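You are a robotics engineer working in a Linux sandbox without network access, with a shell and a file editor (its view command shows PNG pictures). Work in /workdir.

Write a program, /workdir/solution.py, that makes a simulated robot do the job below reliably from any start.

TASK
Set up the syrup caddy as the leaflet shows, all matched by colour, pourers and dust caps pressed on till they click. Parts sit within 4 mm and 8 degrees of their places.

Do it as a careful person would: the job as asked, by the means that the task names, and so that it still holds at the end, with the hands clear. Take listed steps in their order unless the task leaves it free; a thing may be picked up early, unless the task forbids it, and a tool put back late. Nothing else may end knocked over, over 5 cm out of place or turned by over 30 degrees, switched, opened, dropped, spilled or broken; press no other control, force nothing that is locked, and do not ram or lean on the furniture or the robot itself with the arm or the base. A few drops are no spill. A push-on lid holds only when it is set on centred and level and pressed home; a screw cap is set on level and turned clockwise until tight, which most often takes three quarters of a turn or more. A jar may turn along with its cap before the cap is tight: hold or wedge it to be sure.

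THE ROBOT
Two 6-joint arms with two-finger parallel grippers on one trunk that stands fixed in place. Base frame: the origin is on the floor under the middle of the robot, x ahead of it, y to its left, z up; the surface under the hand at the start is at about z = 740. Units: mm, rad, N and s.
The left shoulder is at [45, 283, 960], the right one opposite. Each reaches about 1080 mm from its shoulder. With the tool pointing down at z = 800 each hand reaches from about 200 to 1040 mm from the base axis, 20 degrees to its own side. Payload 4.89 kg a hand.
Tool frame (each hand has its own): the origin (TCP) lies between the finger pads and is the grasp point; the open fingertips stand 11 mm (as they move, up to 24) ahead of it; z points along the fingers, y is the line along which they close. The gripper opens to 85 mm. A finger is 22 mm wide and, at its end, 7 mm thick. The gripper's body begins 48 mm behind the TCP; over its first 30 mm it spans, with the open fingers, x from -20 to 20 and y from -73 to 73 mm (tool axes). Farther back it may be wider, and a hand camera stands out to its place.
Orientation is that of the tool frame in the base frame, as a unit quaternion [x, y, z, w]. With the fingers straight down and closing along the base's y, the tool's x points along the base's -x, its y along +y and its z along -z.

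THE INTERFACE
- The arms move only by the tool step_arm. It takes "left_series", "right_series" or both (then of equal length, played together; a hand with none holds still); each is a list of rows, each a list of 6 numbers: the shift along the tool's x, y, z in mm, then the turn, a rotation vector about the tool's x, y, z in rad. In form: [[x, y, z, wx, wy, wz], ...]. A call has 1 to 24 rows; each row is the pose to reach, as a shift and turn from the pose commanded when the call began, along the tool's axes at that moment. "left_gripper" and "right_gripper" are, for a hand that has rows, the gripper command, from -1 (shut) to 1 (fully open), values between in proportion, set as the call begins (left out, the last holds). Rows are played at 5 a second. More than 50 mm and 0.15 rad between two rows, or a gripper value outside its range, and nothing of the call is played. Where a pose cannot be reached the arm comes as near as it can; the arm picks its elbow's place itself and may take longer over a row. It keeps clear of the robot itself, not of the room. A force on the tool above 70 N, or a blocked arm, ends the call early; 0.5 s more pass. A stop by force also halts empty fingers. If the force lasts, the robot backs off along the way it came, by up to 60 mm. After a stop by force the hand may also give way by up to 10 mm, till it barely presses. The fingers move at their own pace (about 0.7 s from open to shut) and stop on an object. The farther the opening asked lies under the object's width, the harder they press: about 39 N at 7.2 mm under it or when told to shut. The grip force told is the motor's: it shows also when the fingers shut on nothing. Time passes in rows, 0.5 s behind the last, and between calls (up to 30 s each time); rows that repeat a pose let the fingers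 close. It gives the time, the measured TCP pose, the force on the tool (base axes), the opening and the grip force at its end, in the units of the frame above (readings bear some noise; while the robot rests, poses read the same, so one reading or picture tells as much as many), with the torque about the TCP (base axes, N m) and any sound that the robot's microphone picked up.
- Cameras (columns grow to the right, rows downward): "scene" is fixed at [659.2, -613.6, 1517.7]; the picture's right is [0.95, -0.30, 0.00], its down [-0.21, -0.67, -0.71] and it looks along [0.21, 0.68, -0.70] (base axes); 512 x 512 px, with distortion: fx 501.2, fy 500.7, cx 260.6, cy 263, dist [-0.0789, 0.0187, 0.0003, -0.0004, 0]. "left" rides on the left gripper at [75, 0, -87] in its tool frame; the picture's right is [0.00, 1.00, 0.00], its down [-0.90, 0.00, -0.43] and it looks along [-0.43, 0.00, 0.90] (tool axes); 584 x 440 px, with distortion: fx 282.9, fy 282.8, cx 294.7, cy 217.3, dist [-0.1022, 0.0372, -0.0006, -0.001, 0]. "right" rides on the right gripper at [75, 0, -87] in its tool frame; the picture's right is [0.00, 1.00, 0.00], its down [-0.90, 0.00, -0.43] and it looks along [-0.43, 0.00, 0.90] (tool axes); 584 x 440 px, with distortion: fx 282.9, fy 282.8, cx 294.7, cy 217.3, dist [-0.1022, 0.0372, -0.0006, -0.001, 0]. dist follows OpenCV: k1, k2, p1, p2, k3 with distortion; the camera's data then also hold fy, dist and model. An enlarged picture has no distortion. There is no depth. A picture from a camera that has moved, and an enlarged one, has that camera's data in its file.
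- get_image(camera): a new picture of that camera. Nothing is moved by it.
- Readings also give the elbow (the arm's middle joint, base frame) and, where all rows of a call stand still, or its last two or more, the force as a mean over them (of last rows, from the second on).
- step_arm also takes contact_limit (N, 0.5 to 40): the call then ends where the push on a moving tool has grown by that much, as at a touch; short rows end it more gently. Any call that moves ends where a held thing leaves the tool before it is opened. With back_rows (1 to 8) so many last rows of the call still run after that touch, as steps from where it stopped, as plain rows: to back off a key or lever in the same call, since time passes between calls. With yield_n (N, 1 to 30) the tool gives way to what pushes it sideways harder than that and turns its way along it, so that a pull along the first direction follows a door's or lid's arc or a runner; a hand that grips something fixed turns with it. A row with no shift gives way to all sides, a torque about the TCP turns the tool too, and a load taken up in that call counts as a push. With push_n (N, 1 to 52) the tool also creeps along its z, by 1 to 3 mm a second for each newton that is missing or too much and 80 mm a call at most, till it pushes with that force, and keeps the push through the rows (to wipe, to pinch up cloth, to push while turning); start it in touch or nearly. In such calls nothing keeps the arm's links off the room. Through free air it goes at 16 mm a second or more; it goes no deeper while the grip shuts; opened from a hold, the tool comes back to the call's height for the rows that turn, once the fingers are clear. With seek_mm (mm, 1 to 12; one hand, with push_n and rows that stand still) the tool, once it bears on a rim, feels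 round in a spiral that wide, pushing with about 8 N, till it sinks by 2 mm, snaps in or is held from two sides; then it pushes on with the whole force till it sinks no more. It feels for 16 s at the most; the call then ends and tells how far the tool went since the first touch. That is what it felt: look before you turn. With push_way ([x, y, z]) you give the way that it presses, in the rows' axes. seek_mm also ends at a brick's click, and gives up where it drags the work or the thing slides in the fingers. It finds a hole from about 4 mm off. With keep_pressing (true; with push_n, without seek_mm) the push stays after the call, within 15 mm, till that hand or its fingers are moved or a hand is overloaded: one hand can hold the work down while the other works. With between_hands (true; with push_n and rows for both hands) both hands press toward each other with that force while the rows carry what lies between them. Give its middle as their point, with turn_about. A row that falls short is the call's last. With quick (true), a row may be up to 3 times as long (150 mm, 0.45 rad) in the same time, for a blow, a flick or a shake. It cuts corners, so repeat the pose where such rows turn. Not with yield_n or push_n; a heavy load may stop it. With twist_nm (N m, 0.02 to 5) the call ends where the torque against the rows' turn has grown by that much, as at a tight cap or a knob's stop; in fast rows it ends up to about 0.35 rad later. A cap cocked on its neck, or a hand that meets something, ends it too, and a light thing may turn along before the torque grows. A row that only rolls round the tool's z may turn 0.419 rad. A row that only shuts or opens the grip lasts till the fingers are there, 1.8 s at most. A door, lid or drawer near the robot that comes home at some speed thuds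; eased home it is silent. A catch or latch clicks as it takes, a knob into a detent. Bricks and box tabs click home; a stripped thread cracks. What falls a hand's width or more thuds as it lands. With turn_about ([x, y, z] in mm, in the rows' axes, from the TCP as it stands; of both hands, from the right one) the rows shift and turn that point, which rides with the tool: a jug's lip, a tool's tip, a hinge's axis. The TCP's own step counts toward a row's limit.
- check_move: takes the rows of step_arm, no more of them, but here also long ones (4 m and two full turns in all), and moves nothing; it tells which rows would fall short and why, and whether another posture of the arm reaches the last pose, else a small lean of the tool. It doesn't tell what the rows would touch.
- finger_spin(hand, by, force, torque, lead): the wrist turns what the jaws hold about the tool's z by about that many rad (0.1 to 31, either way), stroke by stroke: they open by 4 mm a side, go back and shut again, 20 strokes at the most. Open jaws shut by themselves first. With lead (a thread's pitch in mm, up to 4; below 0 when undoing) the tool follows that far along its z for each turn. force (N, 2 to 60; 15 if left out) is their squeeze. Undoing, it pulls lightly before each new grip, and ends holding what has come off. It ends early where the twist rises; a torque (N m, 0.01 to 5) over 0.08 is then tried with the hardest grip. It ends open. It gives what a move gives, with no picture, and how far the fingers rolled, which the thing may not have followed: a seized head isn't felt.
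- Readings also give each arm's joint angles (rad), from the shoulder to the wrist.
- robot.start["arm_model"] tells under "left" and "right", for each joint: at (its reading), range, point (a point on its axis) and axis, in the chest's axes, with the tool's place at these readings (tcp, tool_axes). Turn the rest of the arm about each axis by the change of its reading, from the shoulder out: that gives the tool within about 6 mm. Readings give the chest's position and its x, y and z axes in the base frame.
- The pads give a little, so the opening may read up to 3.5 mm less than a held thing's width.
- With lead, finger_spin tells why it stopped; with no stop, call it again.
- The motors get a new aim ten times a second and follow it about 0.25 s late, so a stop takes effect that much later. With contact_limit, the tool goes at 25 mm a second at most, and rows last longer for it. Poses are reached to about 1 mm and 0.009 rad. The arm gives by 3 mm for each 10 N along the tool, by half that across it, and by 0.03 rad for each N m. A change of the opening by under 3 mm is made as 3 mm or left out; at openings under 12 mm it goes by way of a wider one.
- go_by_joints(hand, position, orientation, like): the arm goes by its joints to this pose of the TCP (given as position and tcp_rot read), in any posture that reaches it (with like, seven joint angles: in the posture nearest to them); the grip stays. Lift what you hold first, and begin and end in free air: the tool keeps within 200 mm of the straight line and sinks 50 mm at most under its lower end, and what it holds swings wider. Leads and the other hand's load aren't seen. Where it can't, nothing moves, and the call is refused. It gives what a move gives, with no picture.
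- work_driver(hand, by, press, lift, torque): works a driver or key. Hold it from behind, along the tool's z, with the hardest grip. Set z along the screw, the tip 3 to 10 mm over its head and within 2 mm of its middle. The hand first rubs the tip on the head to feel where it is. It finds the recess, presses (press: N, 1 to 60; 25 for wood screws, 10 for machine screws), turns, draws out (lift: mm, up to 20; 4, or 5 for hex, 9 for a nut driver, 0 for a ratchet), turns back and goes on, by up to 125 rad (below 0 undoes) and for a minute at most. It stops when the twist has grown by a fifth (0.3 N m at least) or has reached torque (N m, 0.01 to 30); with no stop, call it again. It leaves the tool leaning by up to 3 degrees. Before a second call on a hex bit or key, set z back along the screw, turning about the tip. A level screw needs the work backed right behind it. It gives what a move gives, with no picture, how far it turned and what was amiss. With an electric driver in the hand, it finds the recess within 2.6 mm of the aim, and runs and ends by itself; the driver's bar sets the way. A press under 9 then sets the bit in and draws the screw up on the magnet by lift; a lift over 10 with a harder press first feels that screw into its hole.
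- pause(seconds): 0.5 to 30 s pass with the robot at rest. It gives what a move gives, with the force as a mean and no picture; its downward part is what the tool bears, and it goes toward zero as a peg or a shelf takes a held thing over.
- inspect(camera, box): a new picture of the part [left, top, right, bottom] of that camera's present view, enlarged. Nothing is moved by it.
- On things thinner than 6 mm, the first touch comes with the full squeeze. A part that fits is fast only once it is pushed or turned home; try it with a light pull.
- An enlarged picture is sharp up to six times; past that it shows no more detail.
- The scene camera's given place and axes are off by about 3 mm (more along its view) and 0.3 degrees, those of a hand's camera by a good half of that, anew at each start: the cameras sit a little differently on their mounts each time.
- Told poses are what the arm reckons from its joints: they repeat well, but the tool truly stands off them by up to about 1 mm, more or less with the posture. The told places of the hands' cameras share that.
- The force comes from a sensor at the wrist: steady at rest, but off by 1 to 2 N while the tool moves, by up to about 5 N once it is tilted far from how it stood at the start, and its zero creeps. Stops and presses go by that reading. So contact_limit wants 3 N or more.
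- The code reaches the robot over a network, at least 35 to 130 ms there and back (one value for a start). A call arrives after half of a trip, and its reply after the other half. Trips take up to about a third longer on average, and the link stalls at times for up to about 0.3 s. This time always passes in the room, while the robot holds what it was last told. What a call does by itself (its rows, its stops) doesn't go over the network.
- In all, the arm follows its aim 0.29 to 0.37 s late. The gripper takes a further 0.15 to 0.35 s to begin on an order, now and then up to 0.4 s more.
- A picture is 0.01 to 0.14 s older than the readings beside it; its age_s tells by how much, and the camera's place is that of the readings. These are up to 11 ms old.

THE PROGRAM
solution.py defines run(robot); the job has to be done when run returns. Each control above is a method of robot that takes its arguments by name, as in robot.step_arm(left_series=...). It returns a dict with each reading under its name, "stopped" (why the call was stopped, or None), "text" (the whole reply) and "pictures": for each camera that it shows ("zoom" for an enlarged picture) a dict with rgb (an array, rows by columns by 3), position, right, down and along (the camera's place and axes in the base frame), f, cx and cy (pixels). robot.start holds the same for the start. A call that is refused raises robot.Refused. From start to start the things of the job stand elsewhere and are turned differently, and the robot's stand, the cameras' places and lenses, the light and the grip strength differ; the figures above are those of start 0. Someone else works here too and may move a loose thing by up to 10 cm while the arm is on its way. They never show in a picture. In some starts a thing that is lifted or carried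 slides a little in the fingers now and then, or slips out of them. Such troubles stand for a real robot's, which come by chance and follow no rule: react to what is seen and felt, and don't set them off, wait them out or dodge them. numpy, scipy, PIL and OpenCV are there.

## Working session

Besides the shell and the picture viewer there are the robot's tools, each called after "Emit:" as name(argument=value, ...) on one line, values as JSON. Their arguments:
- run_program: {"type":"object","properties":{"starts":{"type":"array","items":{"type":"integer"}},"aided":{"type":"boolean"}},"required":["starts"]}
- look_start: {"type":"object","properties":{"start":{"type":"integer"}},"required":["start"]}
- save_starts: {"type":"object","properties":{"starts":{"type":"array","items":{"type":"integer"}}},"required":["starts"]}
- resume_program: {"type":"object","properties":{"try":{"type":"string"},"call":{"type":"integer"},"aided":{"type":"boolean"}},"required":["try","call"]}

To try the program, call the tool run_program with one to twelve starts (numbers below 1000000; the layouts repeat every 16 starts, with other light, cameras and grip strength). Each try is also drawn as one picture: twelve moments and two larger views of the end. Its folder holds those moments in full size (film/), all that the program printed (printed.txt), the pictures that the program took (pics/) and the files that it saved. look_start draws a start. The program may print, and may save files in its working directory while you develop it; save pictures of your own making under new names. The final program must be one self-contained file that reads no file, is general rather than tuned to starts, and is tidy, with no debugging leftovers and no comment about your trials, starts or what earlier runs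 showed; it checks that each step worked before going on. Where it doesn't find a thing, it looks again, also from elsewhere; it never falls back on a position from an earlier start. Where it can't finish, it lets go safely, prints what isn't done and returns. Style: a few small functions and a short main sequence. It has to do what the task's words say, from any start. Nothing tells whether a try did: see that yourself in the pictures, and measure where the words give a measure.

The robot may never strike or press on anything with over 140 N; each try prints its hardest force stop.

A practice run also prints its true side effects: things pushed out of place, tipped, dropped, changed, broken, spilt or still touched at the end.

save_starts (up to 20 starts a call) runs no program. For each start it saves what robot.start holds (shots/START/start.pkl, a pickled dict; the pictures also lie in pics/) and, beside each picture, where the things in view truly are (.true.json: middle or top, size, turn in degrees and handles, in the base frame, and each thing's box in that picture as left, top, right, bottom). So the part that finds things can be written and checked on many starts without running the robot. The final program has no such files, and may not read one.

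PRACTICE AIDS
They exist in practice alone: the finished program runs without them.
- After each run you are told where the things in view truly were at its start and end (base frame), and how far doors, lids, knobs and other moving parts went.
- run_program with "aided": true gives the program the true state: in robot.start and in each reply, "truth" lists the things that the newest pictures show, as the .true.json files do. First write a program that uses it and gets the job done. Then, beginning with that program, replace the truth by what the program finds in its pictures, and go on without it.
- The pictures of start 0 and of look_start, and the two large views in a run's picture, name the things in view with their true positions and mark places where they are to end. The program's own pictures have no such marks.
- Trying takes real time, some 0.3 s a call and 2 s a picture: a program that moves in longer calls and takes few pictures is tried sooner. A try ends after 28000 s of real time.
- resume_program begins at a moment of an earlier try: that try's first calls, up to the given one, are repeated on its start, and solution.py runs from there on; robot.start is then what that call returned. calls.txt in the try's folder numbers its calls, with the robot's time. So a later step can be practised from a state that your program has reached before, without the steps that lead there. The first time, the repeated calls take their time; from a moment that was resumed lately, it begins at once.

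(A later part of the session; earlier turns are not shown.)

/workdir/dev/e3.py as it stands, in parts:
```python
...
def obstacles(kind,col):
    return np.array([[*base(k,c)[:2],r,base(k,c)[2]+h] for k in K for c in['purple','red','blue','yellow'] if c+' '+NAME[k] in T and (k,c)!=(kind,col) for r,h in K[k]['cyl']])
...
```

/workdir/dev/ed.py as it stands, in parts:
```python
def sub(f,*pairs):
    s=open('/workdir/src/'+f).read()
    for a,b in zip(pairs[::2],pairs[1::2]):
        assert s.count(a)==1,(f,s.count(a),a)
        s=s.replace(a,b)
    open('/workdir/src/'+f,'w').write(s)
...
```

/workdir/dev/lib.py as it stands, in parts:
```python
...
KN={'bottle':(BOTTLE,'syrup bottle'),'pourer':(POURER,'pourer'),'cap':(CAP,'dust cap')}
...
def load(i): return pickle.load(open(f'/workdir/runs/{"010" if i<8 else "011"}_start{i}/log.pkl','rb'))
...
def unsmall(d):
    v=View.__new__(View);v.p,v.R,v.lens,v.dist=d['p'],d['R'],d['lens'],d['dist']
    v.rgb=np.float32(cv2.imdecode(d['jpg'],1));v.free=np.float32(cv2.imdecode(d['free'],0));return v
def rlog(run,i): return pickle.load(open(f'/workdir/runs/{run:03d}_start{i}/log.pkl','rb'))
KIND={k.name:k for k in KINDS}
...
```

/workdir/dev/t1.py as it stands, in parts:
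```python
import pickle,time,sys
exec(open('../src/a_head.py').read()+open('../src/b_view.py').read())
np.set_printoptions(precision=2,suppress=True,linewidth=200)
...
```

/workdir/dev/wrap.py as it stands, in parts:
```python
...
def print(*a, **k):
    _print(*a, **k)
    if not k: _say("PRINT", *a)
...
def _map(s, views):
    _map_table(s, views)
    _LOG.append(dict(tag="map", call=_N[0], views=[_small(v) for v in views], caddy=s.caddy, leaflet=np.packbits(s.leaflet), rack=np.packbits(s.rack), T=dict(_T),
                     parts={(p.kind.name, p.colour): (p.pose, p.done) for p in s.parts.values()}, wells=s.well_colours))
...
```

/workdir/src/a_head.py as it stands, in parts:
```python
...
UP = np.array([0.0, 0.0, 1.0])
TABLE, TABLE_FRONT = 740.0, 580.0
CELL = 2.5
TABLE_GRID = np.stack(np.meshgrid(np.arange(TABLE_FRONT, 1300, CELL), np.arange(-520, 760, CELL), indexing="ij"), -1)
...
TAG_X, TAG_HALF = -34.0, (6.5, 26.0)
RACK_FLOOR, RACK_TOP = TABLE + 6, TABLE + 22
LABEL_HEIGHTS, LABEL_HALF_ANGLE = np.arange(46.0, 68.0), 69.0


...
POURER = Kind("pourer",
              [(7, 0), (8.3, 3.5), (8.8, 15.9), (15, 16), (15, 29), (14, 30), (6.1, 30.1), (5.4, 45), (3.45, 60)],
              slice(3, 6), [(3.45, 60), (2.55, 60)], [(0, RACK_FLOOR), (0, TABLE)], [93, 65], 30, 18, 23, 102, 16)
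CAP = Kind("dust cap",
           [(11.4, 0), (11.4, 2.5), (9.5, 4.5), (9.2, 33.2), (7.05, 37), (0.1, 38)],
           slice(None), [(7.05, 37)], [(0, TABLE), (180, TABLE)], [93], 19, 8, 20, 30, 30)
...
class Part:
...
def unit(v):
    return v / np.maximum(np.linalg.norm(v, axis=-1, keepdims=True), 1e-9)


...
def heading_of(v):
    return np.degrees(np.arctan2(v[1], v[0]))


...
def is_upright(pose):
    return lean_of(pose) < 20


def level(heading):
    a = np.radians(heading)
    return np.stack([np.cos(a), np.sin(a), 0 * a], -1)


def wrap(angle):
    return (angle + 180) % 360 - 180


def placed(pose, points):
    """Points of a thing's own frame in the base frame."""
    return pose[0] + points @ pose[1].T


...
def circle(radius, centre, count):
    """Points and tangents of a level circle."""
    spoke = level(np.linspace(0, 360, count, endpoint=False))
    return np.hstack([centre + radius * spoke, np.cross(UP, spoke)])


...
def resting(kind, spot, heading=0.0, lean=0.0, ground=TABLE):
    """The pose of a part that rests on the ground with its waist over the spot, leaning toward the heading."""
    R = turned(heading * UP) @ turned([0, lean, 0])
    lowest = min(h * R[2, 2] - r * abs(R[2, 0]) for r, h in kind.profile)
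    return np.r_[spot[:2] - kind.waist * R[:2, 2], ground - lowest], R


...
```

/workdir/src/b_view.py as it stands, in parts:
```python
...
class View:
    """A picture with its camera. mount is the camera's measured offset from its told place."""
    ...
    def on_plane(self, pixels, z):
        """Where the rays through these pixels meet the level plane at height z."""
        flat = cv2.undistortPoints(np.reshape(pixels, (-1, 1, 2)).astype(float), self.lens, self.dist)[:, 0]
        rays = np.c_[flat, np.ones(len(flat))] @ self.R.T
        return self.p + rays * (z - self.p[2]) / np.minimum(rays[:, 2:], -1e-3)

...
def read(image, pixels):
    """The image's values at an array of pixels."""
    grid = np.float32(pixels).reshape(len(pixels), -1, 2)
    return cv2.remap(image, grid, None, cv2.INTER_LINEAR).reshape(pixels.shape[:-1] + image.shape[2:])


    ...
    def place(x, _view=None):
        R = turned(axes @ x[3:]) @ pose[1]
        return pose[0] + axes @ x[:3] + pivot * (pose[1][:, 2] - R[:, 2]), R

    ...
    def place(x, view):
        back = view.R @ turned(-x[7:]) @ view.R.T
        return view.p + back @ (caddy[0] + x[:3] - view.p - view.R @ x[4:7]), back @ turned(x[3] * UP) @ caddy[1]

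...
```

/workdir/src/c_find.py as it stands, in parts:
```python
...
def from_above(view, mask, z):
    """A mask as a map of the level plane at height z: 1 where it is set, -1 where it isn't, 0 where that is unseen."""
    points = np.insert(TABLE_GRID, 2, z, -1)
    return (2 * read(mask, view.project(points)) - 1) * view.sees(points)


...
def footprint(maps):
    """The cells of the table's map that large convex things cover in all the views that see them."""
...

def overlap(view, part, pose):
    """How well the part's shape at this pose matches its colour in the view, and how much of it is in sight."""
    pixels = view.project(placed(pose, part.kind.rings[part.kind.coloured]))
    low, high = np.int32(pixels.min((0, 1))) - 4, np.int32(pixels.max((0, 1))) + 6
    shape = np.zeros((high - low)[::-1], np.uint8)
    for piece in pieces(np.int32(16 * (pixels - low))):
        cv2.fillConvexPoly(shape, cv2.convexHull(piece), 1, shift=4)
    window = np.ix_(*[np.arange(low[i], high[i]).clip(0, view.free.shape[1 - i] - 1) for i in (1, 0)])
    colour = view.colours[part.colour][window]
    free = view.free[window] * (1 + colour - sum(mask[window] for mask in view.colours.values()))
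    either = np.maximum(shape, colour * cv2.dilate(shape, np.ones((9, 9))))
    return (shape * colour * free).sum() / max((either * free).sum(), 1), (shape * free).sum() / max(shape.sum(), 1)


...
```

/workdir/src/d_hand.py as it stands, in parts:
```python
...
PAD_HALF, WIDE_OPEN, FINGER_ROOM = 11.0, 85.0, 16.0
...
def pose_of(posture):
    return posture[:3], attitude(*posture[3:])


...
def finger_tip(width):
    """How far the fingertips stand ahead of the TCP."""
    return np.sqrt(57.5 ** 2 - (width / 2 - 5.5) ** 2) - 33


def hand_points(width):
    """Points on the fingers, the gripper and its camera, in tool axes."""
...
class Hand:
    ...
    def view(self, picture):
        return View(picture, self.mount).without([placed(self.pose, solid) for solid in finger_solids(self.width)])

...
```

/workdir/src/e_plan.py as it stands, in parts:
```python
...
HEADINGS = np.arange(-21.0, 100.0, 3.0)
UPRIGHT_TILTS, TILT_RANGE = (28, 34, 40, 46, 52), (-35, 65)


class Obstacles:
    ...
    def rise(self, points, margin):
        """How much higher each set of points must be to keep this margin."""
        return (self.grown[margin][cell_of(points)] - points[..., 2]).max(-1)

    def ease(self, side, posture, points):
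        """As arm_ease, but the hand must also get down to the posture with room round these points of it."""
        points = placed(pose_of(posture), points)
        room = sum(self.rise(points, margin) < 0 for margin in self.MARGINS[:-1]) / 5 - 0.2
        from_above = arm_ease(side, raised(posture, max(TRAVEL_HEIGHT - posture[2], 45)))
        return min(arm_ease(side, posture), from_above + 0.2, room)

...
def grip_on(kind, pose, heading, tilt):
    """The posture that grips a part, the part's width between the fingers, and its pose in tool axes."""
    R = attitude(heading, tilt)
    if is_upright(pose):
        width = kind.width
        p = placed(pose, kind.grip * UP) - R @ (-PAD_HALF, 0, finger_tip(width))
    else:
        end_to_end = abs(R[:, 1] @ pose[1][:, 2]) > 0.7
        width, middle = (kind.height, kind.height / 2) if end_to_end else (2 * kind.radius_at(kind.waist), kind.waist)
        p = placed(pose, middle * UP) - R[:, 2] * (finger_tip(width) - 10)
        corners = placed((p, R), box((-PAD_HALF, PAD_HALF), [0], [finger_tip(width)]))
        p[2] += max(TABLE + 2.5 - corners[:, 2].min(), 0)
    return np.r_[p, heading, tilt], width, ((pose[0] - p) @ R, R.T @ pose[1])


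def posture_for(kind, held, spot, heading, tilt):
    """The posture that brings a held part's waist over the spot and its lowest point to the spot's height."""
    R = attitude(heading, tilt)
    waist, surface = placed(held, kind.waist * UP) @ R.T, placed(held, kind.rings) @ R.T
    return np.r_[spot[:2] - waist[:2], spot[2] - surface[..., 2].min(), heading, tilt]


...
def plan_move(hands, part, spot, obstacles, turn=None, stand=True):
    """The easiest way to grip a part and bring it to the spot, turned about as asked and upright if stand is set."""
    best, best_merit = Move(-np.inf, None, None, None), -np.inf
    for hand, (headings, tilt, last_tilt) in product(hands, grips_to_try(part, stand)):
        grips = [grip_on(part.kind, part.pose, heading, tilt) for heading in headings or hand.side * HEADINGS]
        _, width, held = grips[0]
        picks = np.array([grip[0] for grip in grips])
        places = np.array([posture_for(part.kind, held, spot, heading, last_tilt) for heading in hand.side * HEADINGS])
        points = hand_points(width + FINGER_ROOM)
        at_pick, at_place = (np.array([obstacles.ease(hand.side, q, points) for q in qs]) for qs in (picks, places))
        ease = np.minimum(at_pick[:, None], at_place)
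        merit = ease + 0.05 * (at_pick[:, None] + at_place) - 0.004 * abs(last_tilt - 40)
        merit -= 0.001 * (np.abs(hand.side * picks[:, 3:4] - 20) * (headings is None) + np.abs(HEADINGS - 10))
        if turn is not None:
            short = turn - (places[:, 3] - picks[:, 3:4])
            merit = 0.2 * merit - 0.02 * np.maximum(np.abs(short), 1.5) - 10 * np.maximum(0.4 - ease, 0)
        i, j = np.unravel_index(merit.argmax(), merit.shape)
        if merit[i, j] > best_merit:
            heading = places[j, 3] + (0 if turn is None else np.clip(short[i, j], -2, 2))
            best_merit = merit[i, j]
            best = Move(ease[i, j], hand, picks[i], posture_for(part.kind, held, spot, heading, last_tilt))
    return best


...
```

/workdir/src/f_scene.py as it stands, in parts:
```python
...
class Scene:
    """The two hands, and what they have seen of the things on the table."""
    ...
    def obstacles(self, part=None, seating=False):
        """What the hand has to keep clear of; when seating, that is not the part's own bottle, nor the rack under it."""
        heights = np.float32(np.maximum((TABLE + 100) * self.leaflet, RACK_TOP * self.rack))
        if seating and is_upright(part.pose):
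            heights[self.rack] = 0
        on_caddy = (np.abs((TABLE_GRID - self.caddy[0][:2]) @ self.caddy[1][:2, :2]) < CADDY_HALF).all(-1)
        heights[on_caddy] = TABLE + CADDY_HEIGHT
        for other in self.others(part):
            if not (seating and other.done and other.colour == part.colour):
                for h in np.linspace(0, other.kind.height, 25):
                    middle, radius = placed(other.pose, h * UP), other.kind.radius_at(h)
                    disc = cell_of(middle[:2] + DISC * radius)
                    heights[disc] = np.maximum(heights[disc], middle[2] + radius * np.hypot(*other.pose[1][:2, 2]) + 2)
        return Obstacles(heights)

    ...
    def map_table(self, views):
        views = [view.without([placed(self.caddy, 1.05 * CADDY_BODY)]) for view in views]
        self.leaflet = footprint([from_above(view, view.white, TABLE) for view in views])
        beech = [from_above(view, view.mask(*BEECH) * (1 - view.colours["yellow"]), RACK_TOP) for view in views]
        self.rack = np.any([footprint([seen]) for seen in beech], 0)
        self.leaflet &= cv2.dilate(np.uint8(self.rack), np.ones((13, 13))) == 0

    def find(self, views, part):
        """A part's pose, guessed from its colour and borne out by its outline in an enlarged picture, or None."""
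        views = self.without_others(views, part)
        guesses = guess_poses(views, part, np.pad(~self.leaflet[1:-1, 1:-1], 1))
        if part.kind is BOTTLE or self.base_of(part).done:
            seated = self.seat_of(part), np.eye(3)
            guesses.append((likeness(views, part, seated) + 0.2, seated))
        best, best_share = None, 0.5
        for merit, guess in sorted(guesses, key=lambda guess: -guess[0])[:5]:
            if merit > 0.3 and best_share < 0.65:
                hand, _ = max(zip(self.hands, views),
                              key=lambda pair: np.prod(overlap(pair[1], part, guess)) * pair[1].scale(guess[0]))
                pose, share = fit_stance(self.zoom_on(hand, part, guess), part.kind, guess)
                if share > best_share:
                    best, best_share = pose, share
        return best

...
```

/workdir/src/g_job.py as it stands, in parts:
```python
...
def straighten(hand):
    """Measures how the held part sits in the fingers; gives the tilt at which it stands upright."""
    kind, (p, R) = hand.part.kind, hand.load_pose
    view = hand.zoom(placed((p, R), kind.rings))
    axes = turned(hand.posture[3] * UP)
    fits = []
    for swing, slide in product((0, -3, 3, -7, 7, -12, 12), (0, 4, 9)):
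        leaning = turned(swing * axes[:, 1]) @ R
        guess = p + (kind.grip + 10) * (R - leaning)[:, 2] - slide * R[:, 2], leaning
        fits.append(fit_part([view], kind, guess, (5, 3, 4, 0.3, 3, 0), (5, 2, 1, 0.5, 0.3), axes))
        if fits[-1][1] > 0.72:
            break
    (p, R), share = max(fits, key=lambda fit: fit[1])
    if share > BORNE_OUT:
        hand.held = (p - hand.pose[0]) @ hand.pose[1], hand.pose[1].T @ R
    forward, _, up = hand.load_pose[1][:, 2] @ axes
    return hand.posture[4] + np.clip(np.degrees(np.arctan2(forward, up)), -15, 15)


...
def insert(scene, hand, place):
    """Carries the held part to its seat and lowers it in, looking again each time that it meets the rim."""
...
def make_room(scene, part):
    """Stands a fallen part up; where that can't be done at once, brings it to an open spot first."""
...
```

```bash
cd /workdir && for f in runs/01[6-9]_start*/dev.txt runs/021_start*/dev.txt; do python3 - $f <<'E'
import sys,re
L=open(sys.argv[1]).read().split('\n')
for i,l in enumerate(L):
    m=re.search(r'lower left ([-\d.]+)',l)
    if m and float(m[1])>5:
        print(sys.argv[1])
        for x in L[i-6:i+8]:
            if 'stopped' not in x: print('   ',x[:150])
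    m=re.search(r'fit#\d+ .* moved \[(.*)\] lean',l)
    if m and 'straighten' in L[i+1] and np.linalg.norm([float(a) for a in m[1].split()])>3 if (np:=__import__('numpy')) else 0: print('BIG',sys.argv[1],l)
E
done
```

```text
BIG runs/016_start0/dev.txt [329 t=600]    fit#88 pourer moved [ 1.1 -0.   7.8] lean 11.2 share 0.29
BIG runs/016_start0/dev.txt [354 t=649]    fit#107 pourer moved [ 1.5 -1.2  6.7] lean 10.9 share 0.26
BIG runs/016_start1/dev.txt [197 t=325]    fit#53 pourer moved [ 1.2 -0.   7.9] lean 11.0 share 0.32
BIG runs/016_start1/dev.txt [221 t=372]    fit#71 pourer moved [ 0.8 -0.2  7.7] lean 11.4 share 0.28
BIG runs/016_start1/dev.txt [247 t=426]    fit#89 pourer moved [ 1.7 -0.9  8.2] lean 11.1 share 0.28
BIG runs/016_start1/dev.txt [271 t=477]    fit#107 pourer moved [-0.5 -0.6  5.7] lean 11.9 share 0.33
BIG runs/016_start2/dev.txt [183 t=286]    fit#49 pourer moved [0.5 0.7 7.9] lean 11.9 share 0.25
BIG runs/016_start2/dev.txt [208 t=332]    fit#68 pourer moved [ 1.3 -0.4  8.3] lean 11.2 share 0.32
BIG runs/016_start2/dev.txt [253 t=426]    fit#104 pourer moved [ 0.7 -0.   8.1] lean 12.5 share 0.31
runs/016_start3/dev.txt
    [63 t=88] insert 
    [63 t=88] plan_route 27 rows, z 882..912 (0.3s)
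    [66 t=96]    fit#16 bottle moved [0.1 0.4 0.4] lean 0.4 share 0.95
    [66 t=96] straighten 39.91 from 39.77 [742.8  42.2 846.9] lean 0.4 err [-0.2  0.2  0.9] yaw -113.0 (0.1s)
    [68 t=96] measure_seat [825.4  22.5 750. ] (0.1s)
    [72 t=103] lower left 23.2 (0.0s)
    [74 t=106]    fit#17 bottle moved [ 0.2  0.1 -0.1] lean 0.6 share 0.97
    [74 t=106] straighten 39.84 from 39.88 [742.9  40.8 847.5] lean 0.6 err [-0.1 -0.2  0.5] yaw -112.0 (0.1s)
    [76 t=106] measure_seat [825.3  22.5 750. ] (0.1s)
    [80 t=113] lower left 2.1 (0.0s)
    [85 t=121]    fit#18 bottle moved [ 0.4 -1.3 -0.2] lean 0.0 share 0.68
    [85 t=121] read_label 158.0 doubt 0.0 (0.0s)
    [85 t=121] label_turn the yellow bottle -1.4 [825.7  21.2 808.8] lean 0.0 err [-0.3 -0.8 -0.2] yaw -112.0 caddy -113.0 (0.1s)
BIG runs/016_start3/dev.txt [215 t=357]    fit#54 pourer moved [ 0.8 -0.   8.1] lean 12.0 share 0.24
BIG runs/016_start3/dev.txt [259 t=449]    fit#90 pourer moved [0.6 1.9 6.6] lean 11.2 share 0.33
BIG runs/016_start3/dev.txt [285 t=506]    fit#108 pourer moved [ 1.5 -0.5  8.3] lean 11.6 share 0.28
BIG runs/016_start4/dev.txt [276 t=483]    fit#80 pourer moved [ 1.1 -0.6  8.4] lean 11.2 share 0.31
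BIG runs/016_start5/dev.txt [210 t=355]    fit#53 pourer moved [ 2.8 -1.3  7.3] lean 8.5 share 0.53
BIG runs/016_start5/dev.txt [263 t=471]    fit#75 pourer moved [ 1.2 -1.4  8. ] lean 10.8 share 0.31
BIG runs/016_start5/dev.txt [288 t=519]    fit#93 dust cap moved [ 2.9 -2.   6.6] lean 6.5 share 0.35
BIG runs/019_start7/dev.txt [123 t=188]    fit#45 bottle moved [10.  -1.3  5.7] lean 8.8 share 0.20
runs/019_start7/dev.txt
    [150 t=230] insert 
    [150 t=230] plan_route 35 rows, z 879..915 (0.2s)
    [153 t=240]    fit#50 bottle moved [-0.5  0.4 -0. ] lean 0.2 share 0.84
    [153 t=240] straighten 52.32 from 52.17 [857.7 -27.8 847.4] lean 0.2 err [0.7 1.2 0.4] yaw -86.0 (0.1s)
    [155 t=240] measure_seat [937.5  -1.  750. ] (0.1s)
    [159 t=246] lower left 23.3 (0.0s)
    [161 t=248]    fit#51 bottle moved [ 0.1 -0.2  0.3] lean 0.3 share 0.85
    [161 t=248] straighten 52.29 from 52.02 [856.8 -27.5 847.5] lean 0.3 err [-0.2  0.5  0.5] yaw -86.0 (0.1s)
    [163 t=248] measure_seat [937.5  -1.  750. ] (0.1s)
    [167 t=256] lower left 2.1 (0.0s)
    [172 t=263]    fit#52 bottle moved [ 1.3  0.5 -0.2] lean 0.0 share 0.64
    [172 t=263] read_label -170.5 doubt 0.5 (0.0s)
    [172 t=263] label_turn the yellow bottle -5.4 [938.9  -0.5 808.8] lean 0.0 err [ 0.9  0.5 -0.2] yaw -81.0 caddy -86.0 (0.1s)
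runs/019_start7/dev.txt
    [207 t=324] plan_route 24 rows, z 795..813 (0.3s)
    [210 t=335]    fit#59 pourer moved [ 0.6  0.2 -0. ] lean 0.7 share 0.80
    [210 t=335] straighten 52.48 from 51.87 [842.2 150.3 912. ] lean 0.7 err [ 0.2  0.3 -0. ] yaw -46.0 (0.1s)
    [211 t=335]    fit#60 bottle moved [ 0.6 -1.3  0. ] lean 0.0 share 0.82
    [211 t=335] measure_seat [927.2 158.2 851.7] (0.1s)
    [215 t=341] lower left 18.7 (0.0s)
    [217 t=343]    fit#61 pourer moved [ 3.4  0.9 -1.2] lean 0.5 share 0.77
    [217 t=343] straighten 51.54 from 52.01 [844.7 149.9 910.7] lean 0.5 err [-0.3  0.9 -0.3] yaw -45.0 (0.1s)
    [218 t=343]    fit#62 bottle moved [-0.4 -0.   0. ] lean 0.0 share 0.83
    [218 t=343] measure_seat [926.8 158.2 851.7] (0.1s)
    [222 t=350] lower left 2.8 (0.0s)
    [222 t=350] press_home 
BIG runs/019_start7/dev.txt [217 t=343]    fit#61 pourer moved [ 3.4  0.9 -1.2] lean 0.5 share 0.77
BIG runs/019_start8/dev.txt [367 t=687]    fit#93 dust cap moved [ 5.4 -0.2 -4.4] lean 0.1 share 0.97
runs/019_start9/dev.txt
    [61 t=81] insert 
    [61 t=81] plan_route 23 rows, z 882..912 (0.2s)
    [64 t=91]    fit#15 bottle moved [ 0.   0.2 -0.3] lean 0.9 share 0.96
    [64 t=91] straighten 39.80 from 39.81 [783.  101.3 845.9] lean 0.9 err [-1.  -0.7 -0.1] yaw -99.0 (0.1s)
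    [66 t=91] measure_seat [866.1  94.4 750. ] (0.1s)
    [70 t=97] lower left 22.1 (0.0s)
    [72 t=100]    fit#16 bottle moved [ 0.1 -0.1 -0.1] lean 1.1 share 0.97
    [72 t=100] straighten 39.79 from 39.42 [780.7 101.5 847.6] lean 1.1 err [-0.3 -0.5  0.6] yaw -100.0 (0.1s)
    [74 t=100] measure_seat [865.9  94.2 750. ] (0.1s)
    [78 t=107] lower left 1.5 (0.0s)
    [83 t=114]    fit#17 bottle moved [ 0.1 -0.2  0.2] lean 0.0 share 0.73
    [83 t=114] read_label 170.0 doubt 0.0 (0.0s)
    [83 t=114] label_turn the blue bottle -2.2 [866.1  94.  809.2] lean 0.0 err [ 0.1 -1.   0.2] yaw -100.0 caddy -102.0 (0.1s)
runs/021_start17/dev.txt
    [61 t=82] insert 
    [61 t=82] plan_route 15 rows, z 882..912 (0.2s)
    [63 t=87]    fit#15 bottle moved [-0.3 -0.  -0.3] lean 0.7 share 0.97
    [63 t=87] straighten 39.93 from 39.69 [730.8 193.9 846.9] lean 0.7 err [-2.2 -1.1 -0.1] yaw -66.0 (0.1s)
    [65 t=87] measure_seat [806.3 226.8 750. ] (0.1s)
    [69 t=93] lower left 22.7 (0.0s)
    [71 t=96]    fit#16 bottle moved [ 0.4 -0.2 -0.1] lean 0.5 share 0.98
    [71 t=96] straighten 39.97 from 40.17 [731.  194.  847.3] lean 0.5 err [-2.  -2.   0.3] yaw -66.0 (0.1s)
    [73 t=96] measure_seat [806.7 226.5 750. ] (0.1s)
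    [77 t=103] lower left 1.9 (0.0s)
    [82 t=110]    fit#17 bottle moved [ 1.3 -0.3 -0. ] lean 0.0 share 0.72
    [82 t=110] read_label -158.0 doubt 0.0 (0.0s)
    [82 t=110] label_turn the purple bottle 1.4 [808.  226.2 809. ] lean 0.0 err [-1.  -0.8 -0. ] yaw -67.0 caddy -67.0 (0.1s)
runs/021_start21/dev.txt
    [120 t=182] insert 
    [120 t=182] plan_route 32 rows, z 882..912 (0.3s)
    [123 t=192]    fit#25 bottle moved [-0.9  0.4  0.1] lean 0.3 share 0.83
    [123 t=192] straighten 40.42 from 40.15 [815.1 150.1 846.4] lean 0.3 err [0.1 1.1 0.4] yaw -79.0 (0.1s)
    [125 t=192] measure_seat [897.8 176.  750. ] (0.1s)
    [129 t=198] lower left 23.3 (0.0s)
    [131 t=201]    fit#26 bottle moved [-0.3  0.2  0.1] lean 0.6 share 0.86
    [131 t=201] straighten 40.55 from 39.93 [815.3 151.3 847.3] lean 0.6 err [0.3 1.3 0.3] yaw -79.0 (0.1s)
    [133 t=201] measure_seat [897.7 175.9 750. ] (0.1s)
    [137 t=208] lower left 1.9 (0.0s)
    [142 t=216]    fit#27 bottle moved [ 1.4 -0.8 -0.1] lean 0.0 share 0.69
    [142 t=216] read_label -169.0 doubt 0.0 (0.0s)
    [142 t=216] label_turn the red bottle 0.6 [899.1 175.  808.9] lean 0.0 err [ 1.1  0.  -0.1] yaw -79.0 caddy -78.0 (0.1s)
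runs/021_start21/dev.txt
    [229 t=378] plan_route 19 rows, z 797..815 (0.3s)
    [232 t=387]    fit#44 pourer moved [ 0.4  1.5 -0.2] lean 0.2 share 0.79
    [232 t=387] straighten 40.10 from 40.27 [845.7  17.6 911.8] lean 0.2 err [-0.3  0.6 -0.2] yaw -89.0 (0.1s)
    [233 t=387]    fit#45 bottle moved [-0.8 -0.7  0. ] lean 0.0 share 0.74
    [233 t=387] measure_seat [929.9  18.5 852. ] (0.1s)
    [237 t=394] lower left 5.1 (0.0s)
    [237 t=394] press_home 
    [238 t=396] press 24 {} z [923.1  19.6 897.9] (0.0s)
    [239 t=399] press 2 {} z [923.8  19.6 897.9] (0.0s)
    [242 t=402]    stance#46 pourer moved [-0.6  0.5 -0.6] lean 0.0 share 0.69
    [242 t=402] advance the yellow pourer done True [929.3  19.  882. ] lean 0.0 err [-0.7  1.  -0. ] yaw -89.0 (1.3s)
    [247 t=410] survey  (0.7s)
runs/021_start23/dev.txt
    [90 t=142] insert 
    [90 t=142] plan_route 20 rows, z 882..911 (0.2s)
    [93 t=149]    fit#20 bottle moved [0.1 0.4 0.2] lean 0.2 share 0.87
    [93 t=149] straighten 39.81 from 39.77 [850.1 122.8 847.6] lean 0.2 err [ 1.1 -0.2 -0.4] yaw -86.0 (0.1s)
    [95 t=149] measure_seat [926.9 157.5 750. ] (0.1s)
    [99 t=156] lower left 22.3 (0.0s)
    [101 t=159]    fit#21 bottle moved [-0.  -0.2 -0.1] lean 0.2 share 0.88
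    [101 t=159] straighten 39.91 from 40.03 [849.5 121.9 847.3] lean 0.2 err [ 1.5 -0.1  0.3] yaw -86.0 (0.1s)
    [103 t=159] measure_seat [927.1 157.3 750. ] (0.1s)
    [107 t=167] lower left 1.4 (0.0s)
    [112 t=175]    fit#22 bottle moved [ 0.3 -0.5 -0.3] lean 0.0 share 0.64
    [112 t=175] read_label -176.0 doubt 0.0 (0.0s)
    [112 t=175] label_turn the red bottle 0.0 [927.4 156.8 808.7] lean 0.0 err [ 1.4 -0.2 -0.3] yaw -86.0 caddy -86.0 (0.1s)
```

```bash
cd /workdir && python3 - <<'E'
import cv2,numpy as np
a=cv2.imread('runs/020_start28/pics/000_scene.png');b=cv2.imread('runs/020_start28/pics/007_left.png');c=cv2.imread('runs/020_start28/pics/036_left.png')
a=cv2.resize(a,None,fx=1.72,fy=1.72)[:880]
cv2.imwrite('pics/a.png',np.hstack([a,np.vstack([b,c])]))
E
```

```text
(no output)
```

View /workdir/pics/a.png

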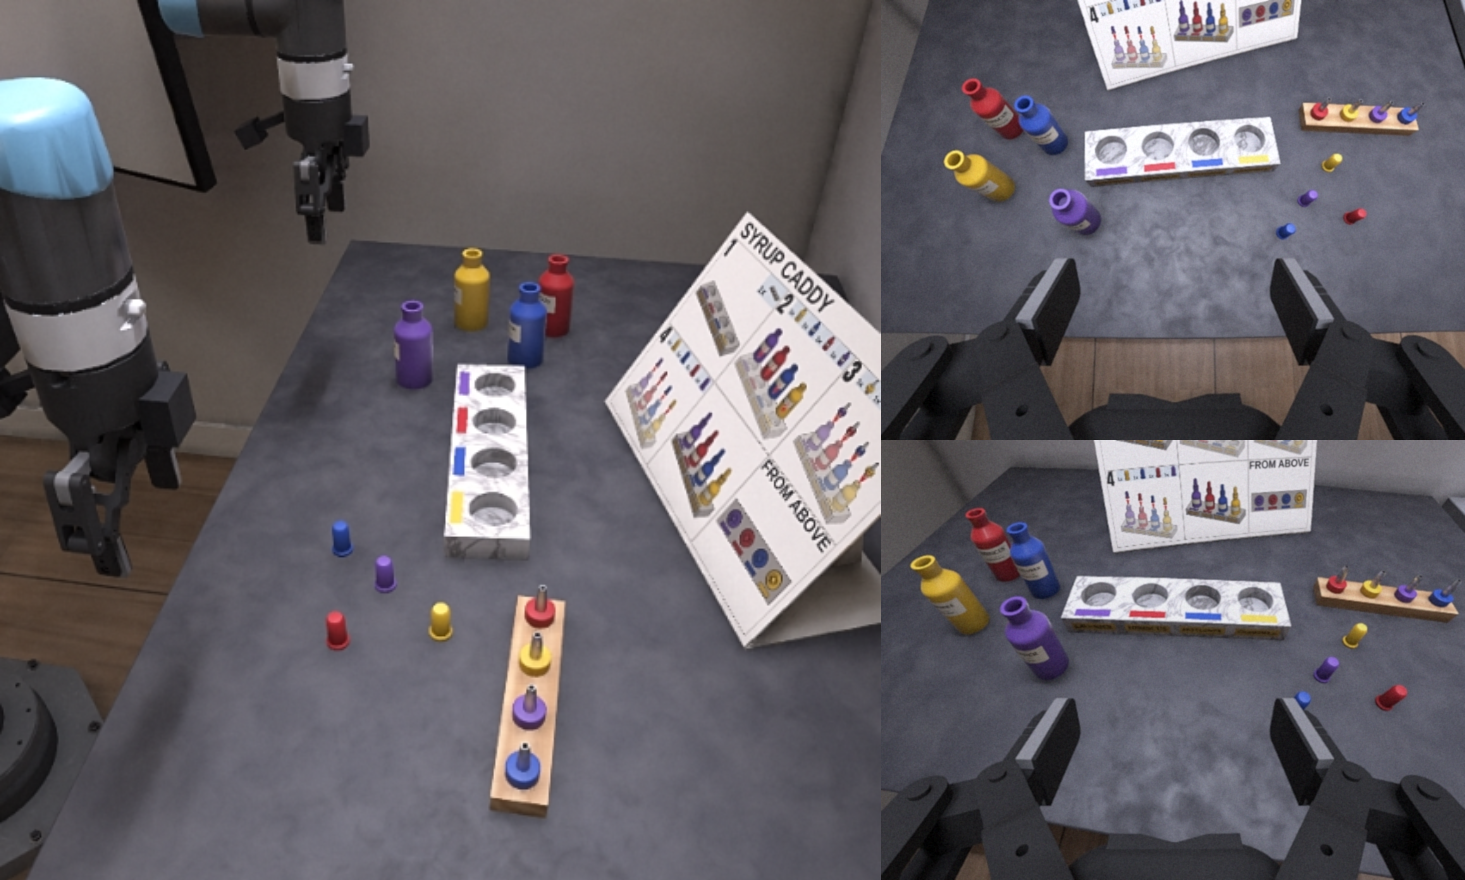

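```bash
cd /workdir && cat > dev/t21.py <<'E'
exec(open('/workdir/dev/lib.py').read())
import json
j=json.load(open('runs/020_start28/pics/000_scene.json'));j['rgb']=cv2.imread('runs/020_start28/pics/000_scene.png')[:,:,::-1]
v=View(j,np.zeros(6))
a,b=v.on_plane(np.array([[606,402],[748,647]])/1.72,TABLE);print(a,b)
u=unit(b-a);t=v.on_plane(np.array([[746,212]])/1.72,TABLE)[0];r=t-v.p
t=v.p+r*((a-v.p)@u)/(r@u);print(t,np.degrees(np.arctan2(t[2]-TABLE,np.linalg.norm((t-a)[:2]))))
E
python3 dev/t21.py
cat >> dev/lib.py <<'E'
class FakeHand:
    def __init__(s,name): s.name=name;s.side=1 if name=='left' else -1
def scene_of(e):
    s=Scene.__new__(Scene);s.hands=[FakeHand('left'),FakeHand('right')]
    s.parts={(KIND[k],c):Part(KIND[k],c,pose,done=d,clicked=d) for (k,c),(pose,d) in e['parts'].items()}
    s.caddy,s.well_colours=e['caddy'],e['wells'];n=TABLE_GRID.shape[:2]
    s.map_table([unsmall(v) for v in e['views']])
    return s
E
cat > dev/t22.py <<'E'
exec(open('/workdir/dev/lib.py').read())
L=[e for e in rlog(21,28) if e['tag']=='map'];s=scene_of(L[7])
print([(str(p),p.done) for p in s.parts.values()])
part=s.parts[POURER,'purple'];part.pose=resting(POURER,np.array([1030,304.]),-162,93)
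t=time.time();print(make_room(s,part),time.time()-t)
h=s.obstacles(part).grown[0];im=np.uint8(np.clip((h-TABLE)*1.3+40*(h>0),0,255))[::-1,::-1]
cv2.imwrite('pics/a.png',cv2.resize(im,None,fx=2,fy=2,interpolation=0))
E
python3 dev/t22.py
```

```text
[1033.93  285.2   740.  ] [1178.85 -108.66  740.  ]
[1172.39  336.15 1001.64] 60.58133892262596
[('the purple bottle', np.True_), ('the red bottle', np.True_), ('the blue bottle', np.True_), ('the yellow bottle', np.True_), ('the purple dust cap', False), ('the red dust cap', False), ('the blue dust cap', False), ('the yellow dust cap', False), ('the purple pourer', False), ('the red pourer', True), ('the blue pourer', False), ('the yellow pourer', True)]
Move(ease=np.float64(-0.2), hand=<__main__.FakeHand object at 0x7f62fffeb770>, pick=array([1022.52,  301.57,  768.23, -162.  ,  -35.  ]), place=array([687.32, 295.88, 770.18,  18.  ,  58.  ])) 2.187965154647827
```

View /workdir/pics/a.png

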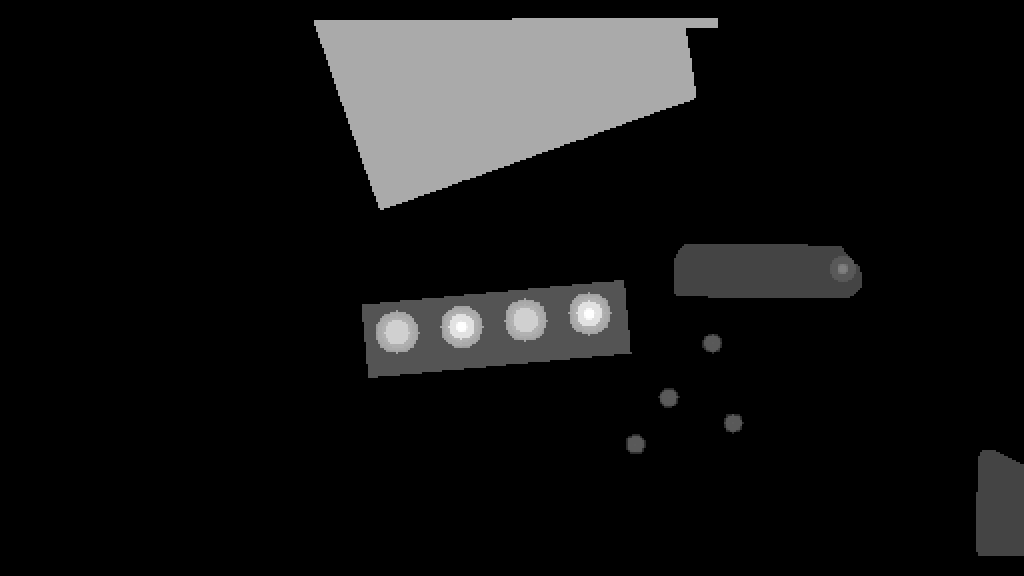

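```bash
cd /workdir && python3 - <<'E'
import sys;sys.path.insert(0,'dev')
from ed import *
sub('a_head.py','RACK_FLOOR, RACK_TOP = TABLE + 6, TABLE + 22\n','RACK_FLOOR, RACK_TOP = TABLE + 6, TABLE + 22\nLEAFLET_SLOPE = 1.8\n')
sub('c_find.py','def overlap(view, part, pose):','''def leaning_back(cells):
    """The heights of the leaflet over these cells of the table's map: it leans back from its front edge."""
    _, patches, sizes, _ = cv2.connectedComponentsWithStats(np.uint8(cells))
    if len(sizes) < 2:
        return np.zeros(cells.shape)
    cells = patches == 1 + sizes[1:, cv2.CC_STAT_AREA].argmax()
    depths = [TABLE_GRID @ back for back in level(np.arange(-45, 46))[:, :2]]
    depth = min((depth - depth[cells].min() for depth in depths), key=lambda depth: depth[cells].mean())
    return cells * (TABLE + 5 + LEAFLET_SLOPE * depth)


def overlap(view, part, pose):''')
sub('f_scene.py','np.maximum((TABLE + 100) * self.leaflet, RACK_TOP * self.rack)','np.maximum(self.leaflet, RACK_TOP * self.rack)',
'''        self.leaflet = footprint([from_above(view, view.white, TABLE) for view in views])
''','''        paper = footprint([from_above(view, view.white, TABLE) for view in views])
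''','''        self.leaflet &= cv2.dilate(np.uint8(self.rack), np.ones((13, 13))) == 0
''','''        self.leaflet = leaning_back(paper & (cv2.dilate(np.uint8(self.rack), np.ones((13, 13))) == 0))
''','np.pad(~self.leaflet[1:-1, 1:-1], 1)','np.pad(self.leaflet[1:-1, 1:-1] == 0, 1)')
sub('e_plan.py','p = placed(pose, kind.grip * UP) - R @ (-PAD_HALF, 0, finger_tip(width))','p = placed(pose, kind.grip * UP) + BITE * tilt * level(heading) - R @ (-PAD_HALF, 0, finger_tip(width))',
'UPRIGHT_TILTS, TILT_RANGE = (28, 34, 40, 46, 52), (-35, 65)\n','UPRIGHT_TILTS, TILT_RANGE = (28, 34, 40, 46, 52), (-35, 65)\nBITE = 0.085  # how far the pads reach past an upright part\'s axis, for each degree of tilt\n',
'''        places = np.array([posture_for(part.kind, held, spot, heading, last_tilt) for heading in hand.side * HEADINGS])
        points = hand_points(width + FINGER_ROOM)
        at_pick, at_place = (np.array([obstacles.ease(hand.side, q, points) for q in qs]) for qs in (picks, places))
''','''        points = hand_points(width + FINGER_ROOM)
        at_pick = np.array([obstacles.ease(hand.side, pick, points) for pick in picks])
        if at_pick.max() < 0:
            continue
        places = np.array([posture_for(part.kind, held, spot, heading, last_tilt) for heading in hand.side * HEADINGS])
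        at_place = np.array([obstacles.ease(hand.side, place, points) for place in places])
''')
sub('g_job.py','product((0, -3, 3, -7, 7, -12, 12), (0, 4, 9))','product((0, -3, 3, -7, 7, -12, 12), (0, 5, 10))','- slide * R[:, 2], leaning','+ slide * hand.pose[1][:, 2], leaning')
sub('../dev/wrap.py','leaflet=np.packbits(s.leaflet), rack=np.packbits(s.rack), ','')
E
cat > dev/t23.py <<'E'
exec(open('/workdir/dev/lib.py').read())
run_,st,idx,kind,N=int(sys.argv[1]),int(sys.argv[2]),int(sys.argv[3]),sys.argv[4],int(sys.argv[5])
K=KN[kind][0]
L=[e for e in rlog(run_,st) if e['tag']=='map'];s=scene_of(L[idx])
part=next(p for p in s.parts.values() if p.kind is K and not p.done)
part.pose=None;ob=s.obstacles(part)
h=ob.grown[0];im=cv2.resize(cv2.cvtColor(np.uint8(np.clip((h-TABLE)*.6+40*(h>0),0,255)),cv2.COLOR_GRAY2BGR),None,fx=2,fy=2,interpolation=0)
rng=np.random.default_rng(1);import collections;C=collections.Counter();t=time.time()
while sum(C.values())<N:
    spot=rng.uniform((620,-330),(1130,480));lean=rng.choice(K.lies+([180] if K is CAP and rng.random()<.3 else []))
    pose=resting(K,spot,rng.uniform(-180,180),lean)
    if ob.rise(placed(pose,K.rings).reshape(-1,3),0)>0: continue
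    part.pose=pose;steps=[]
    for n in range(5):
        m=make_room(s,part)
        if m.ease<0: break
        _,w,held=grip_on(K,part.pose,*m.pick[3:]);P=pose_of(m.place)
        part.pose=placed(P,held[0]),P[1]@held[1];steps.append(m)
        if is_upright(part.pose): break
    ok=is_upright(part.pose);key=(len(steps),bool(ok));C[key]+=1
    if not ok and steps: print(spot,heading_of(pose[1][:,2]).round(),lean,[(m.hand.name,m.pick[3:],m.place[3:],round(m.ease,2)) for m in steps])
    a,b=[tuple(int(x) for x in 2*(q[:2]-TABLE_GRID[0,0])[::-1]/CELL) for q in (pose[0],placed(pose,K.height*UP))]
    col=(0,0,255) if not steps else (255,0,255) if not ok else (0,255,0) if len(steps)==1 else (0,200,200) if len(steps)==2 else (255,150,0)
    cv2.line(im,a,b,col,2);cv2.circle(im,a,4,col,-1)
print(sorted(C.items()),time.time()-t)
cv2.imwrite(f'pics/{kind}.png',im[::-1,::-1][60:,150:])
E
export OMP_NUM_THREADS=1 OPENBLAS_NUM_THREADS=1
python3 dev/t22.py | tail -1; python3 dev/t23.py 21 28 7 pourer 200 > /tmp/a.txt & python3 dev/t23.py 21 28 11 cap 200 > /tmp/b.txt; wait; tail -8 /tmp/a.txt | cut -c1-400; tail -8 /tmp/b.txt | cut -c1-400
python3 -c "
import cv2,numpy as np
cv2.imwrite('pics/a.png',np.vstack([cv2.imread('pics/pourer.png'),cv2.imread('pics/cap.png')]))"
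```

```text
Move(ease=-inf, hand=None, pick=None, place=None) 0.10469865798950195
[((0, False), 38), ((1, True), 80), ((2, True), 74), ((3, True), 8)] 42.1849148273468
[ 704.76 -105.52] 21.0 93 [('left', array([20.67, 35.  ]), array([ 9., 35.]), np.float64(1.0)), ('left', array([ 9., 35.]), array([ 9., 35.]), np.float64(1.0)), ('left', array([ 9., 35.]), array([ 9., 35.]), np.float64(1.0)), ('left', array([ 9., 35.]), array([ 9., 35.]), np.float64(1.0)), ('left', array([ 9., 35.]), array([ 9., 35.]), np.float64(1.0))]
[ 655.24 -257.17] 6.0 93 [('left', array([ 6.41, 35.  ]), array([ 9., 35.]), np.float64(1.0)), ('left', array([ 9., 35.]), array([ 9., 35.]), np.float64(1.0)), ('left', array([ 9., 35.]), array([ 9., 35.]), np.float64(1.0)), ('left', array([ 9., 35.]), array([ 9., 35.]), np.float64(1.0)), ('left', array([ 9., 35.]), array([ 9., 35.]), np.float64(1.0))]
[712.31 -96.9 ] 7.0 93 [('left', array([ 6.76, 35.  ]), array([ 9., 35.]), np.float64(1.0)), ('left', array([ 9., 35.]), array([ 9., 35.]), np.float64(1.0)), ('left', array([ 9., 35.]), array([ 9., 35.]), np.float64(1.0)), ('left', array([ 9., 35.]), array([ 9., 35.]), np.float64(1.0)), ('left', array([ 9., 35.]), array([ 9., 35.]), np.float64(1.0))]
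[ 805.3  -148.87] 24.0 93 [('left', array([23.57, 35.  ]), array([ 9., 35.]), np.float64(1.0)), ('left', array([ 9., 35.]), array([ 9., 35.]), np.float64(1.0)), ('left', array([ 9., 35.]), array([ 9., 35.]), np.float64(1.0)), ('left', array([ 9., 35.]), array([ 9., 35.]), np.float64(1.0)), ('left', array([ 9., 35.]), array([ 9., 35.]), np.float64(1.0))]
[ 780.85 -161.69] -6.0 93 [('left', array([-5.97, 35.  ]), array([ 9., 35.]), np.float64(1.0)), ('left', array([ 9., 35.]), array([ 9., 35.]), np.float64(1.0)), ('left', array([ 9., 35.]), array([ 9., 35.]), np.float64(1.0)), ('left', array([ 9., 35.]), array([ 9., 35.]), np.float64(1.0)), ('left', array([ 9., 35.]), array([ 9., 35.]), np.float64(1.0))]
[((0, False), 32), ((1, True), 78), ((2, True), 75), ((3, True), 10), ((5, False), 5)] 44.180254220962524
```

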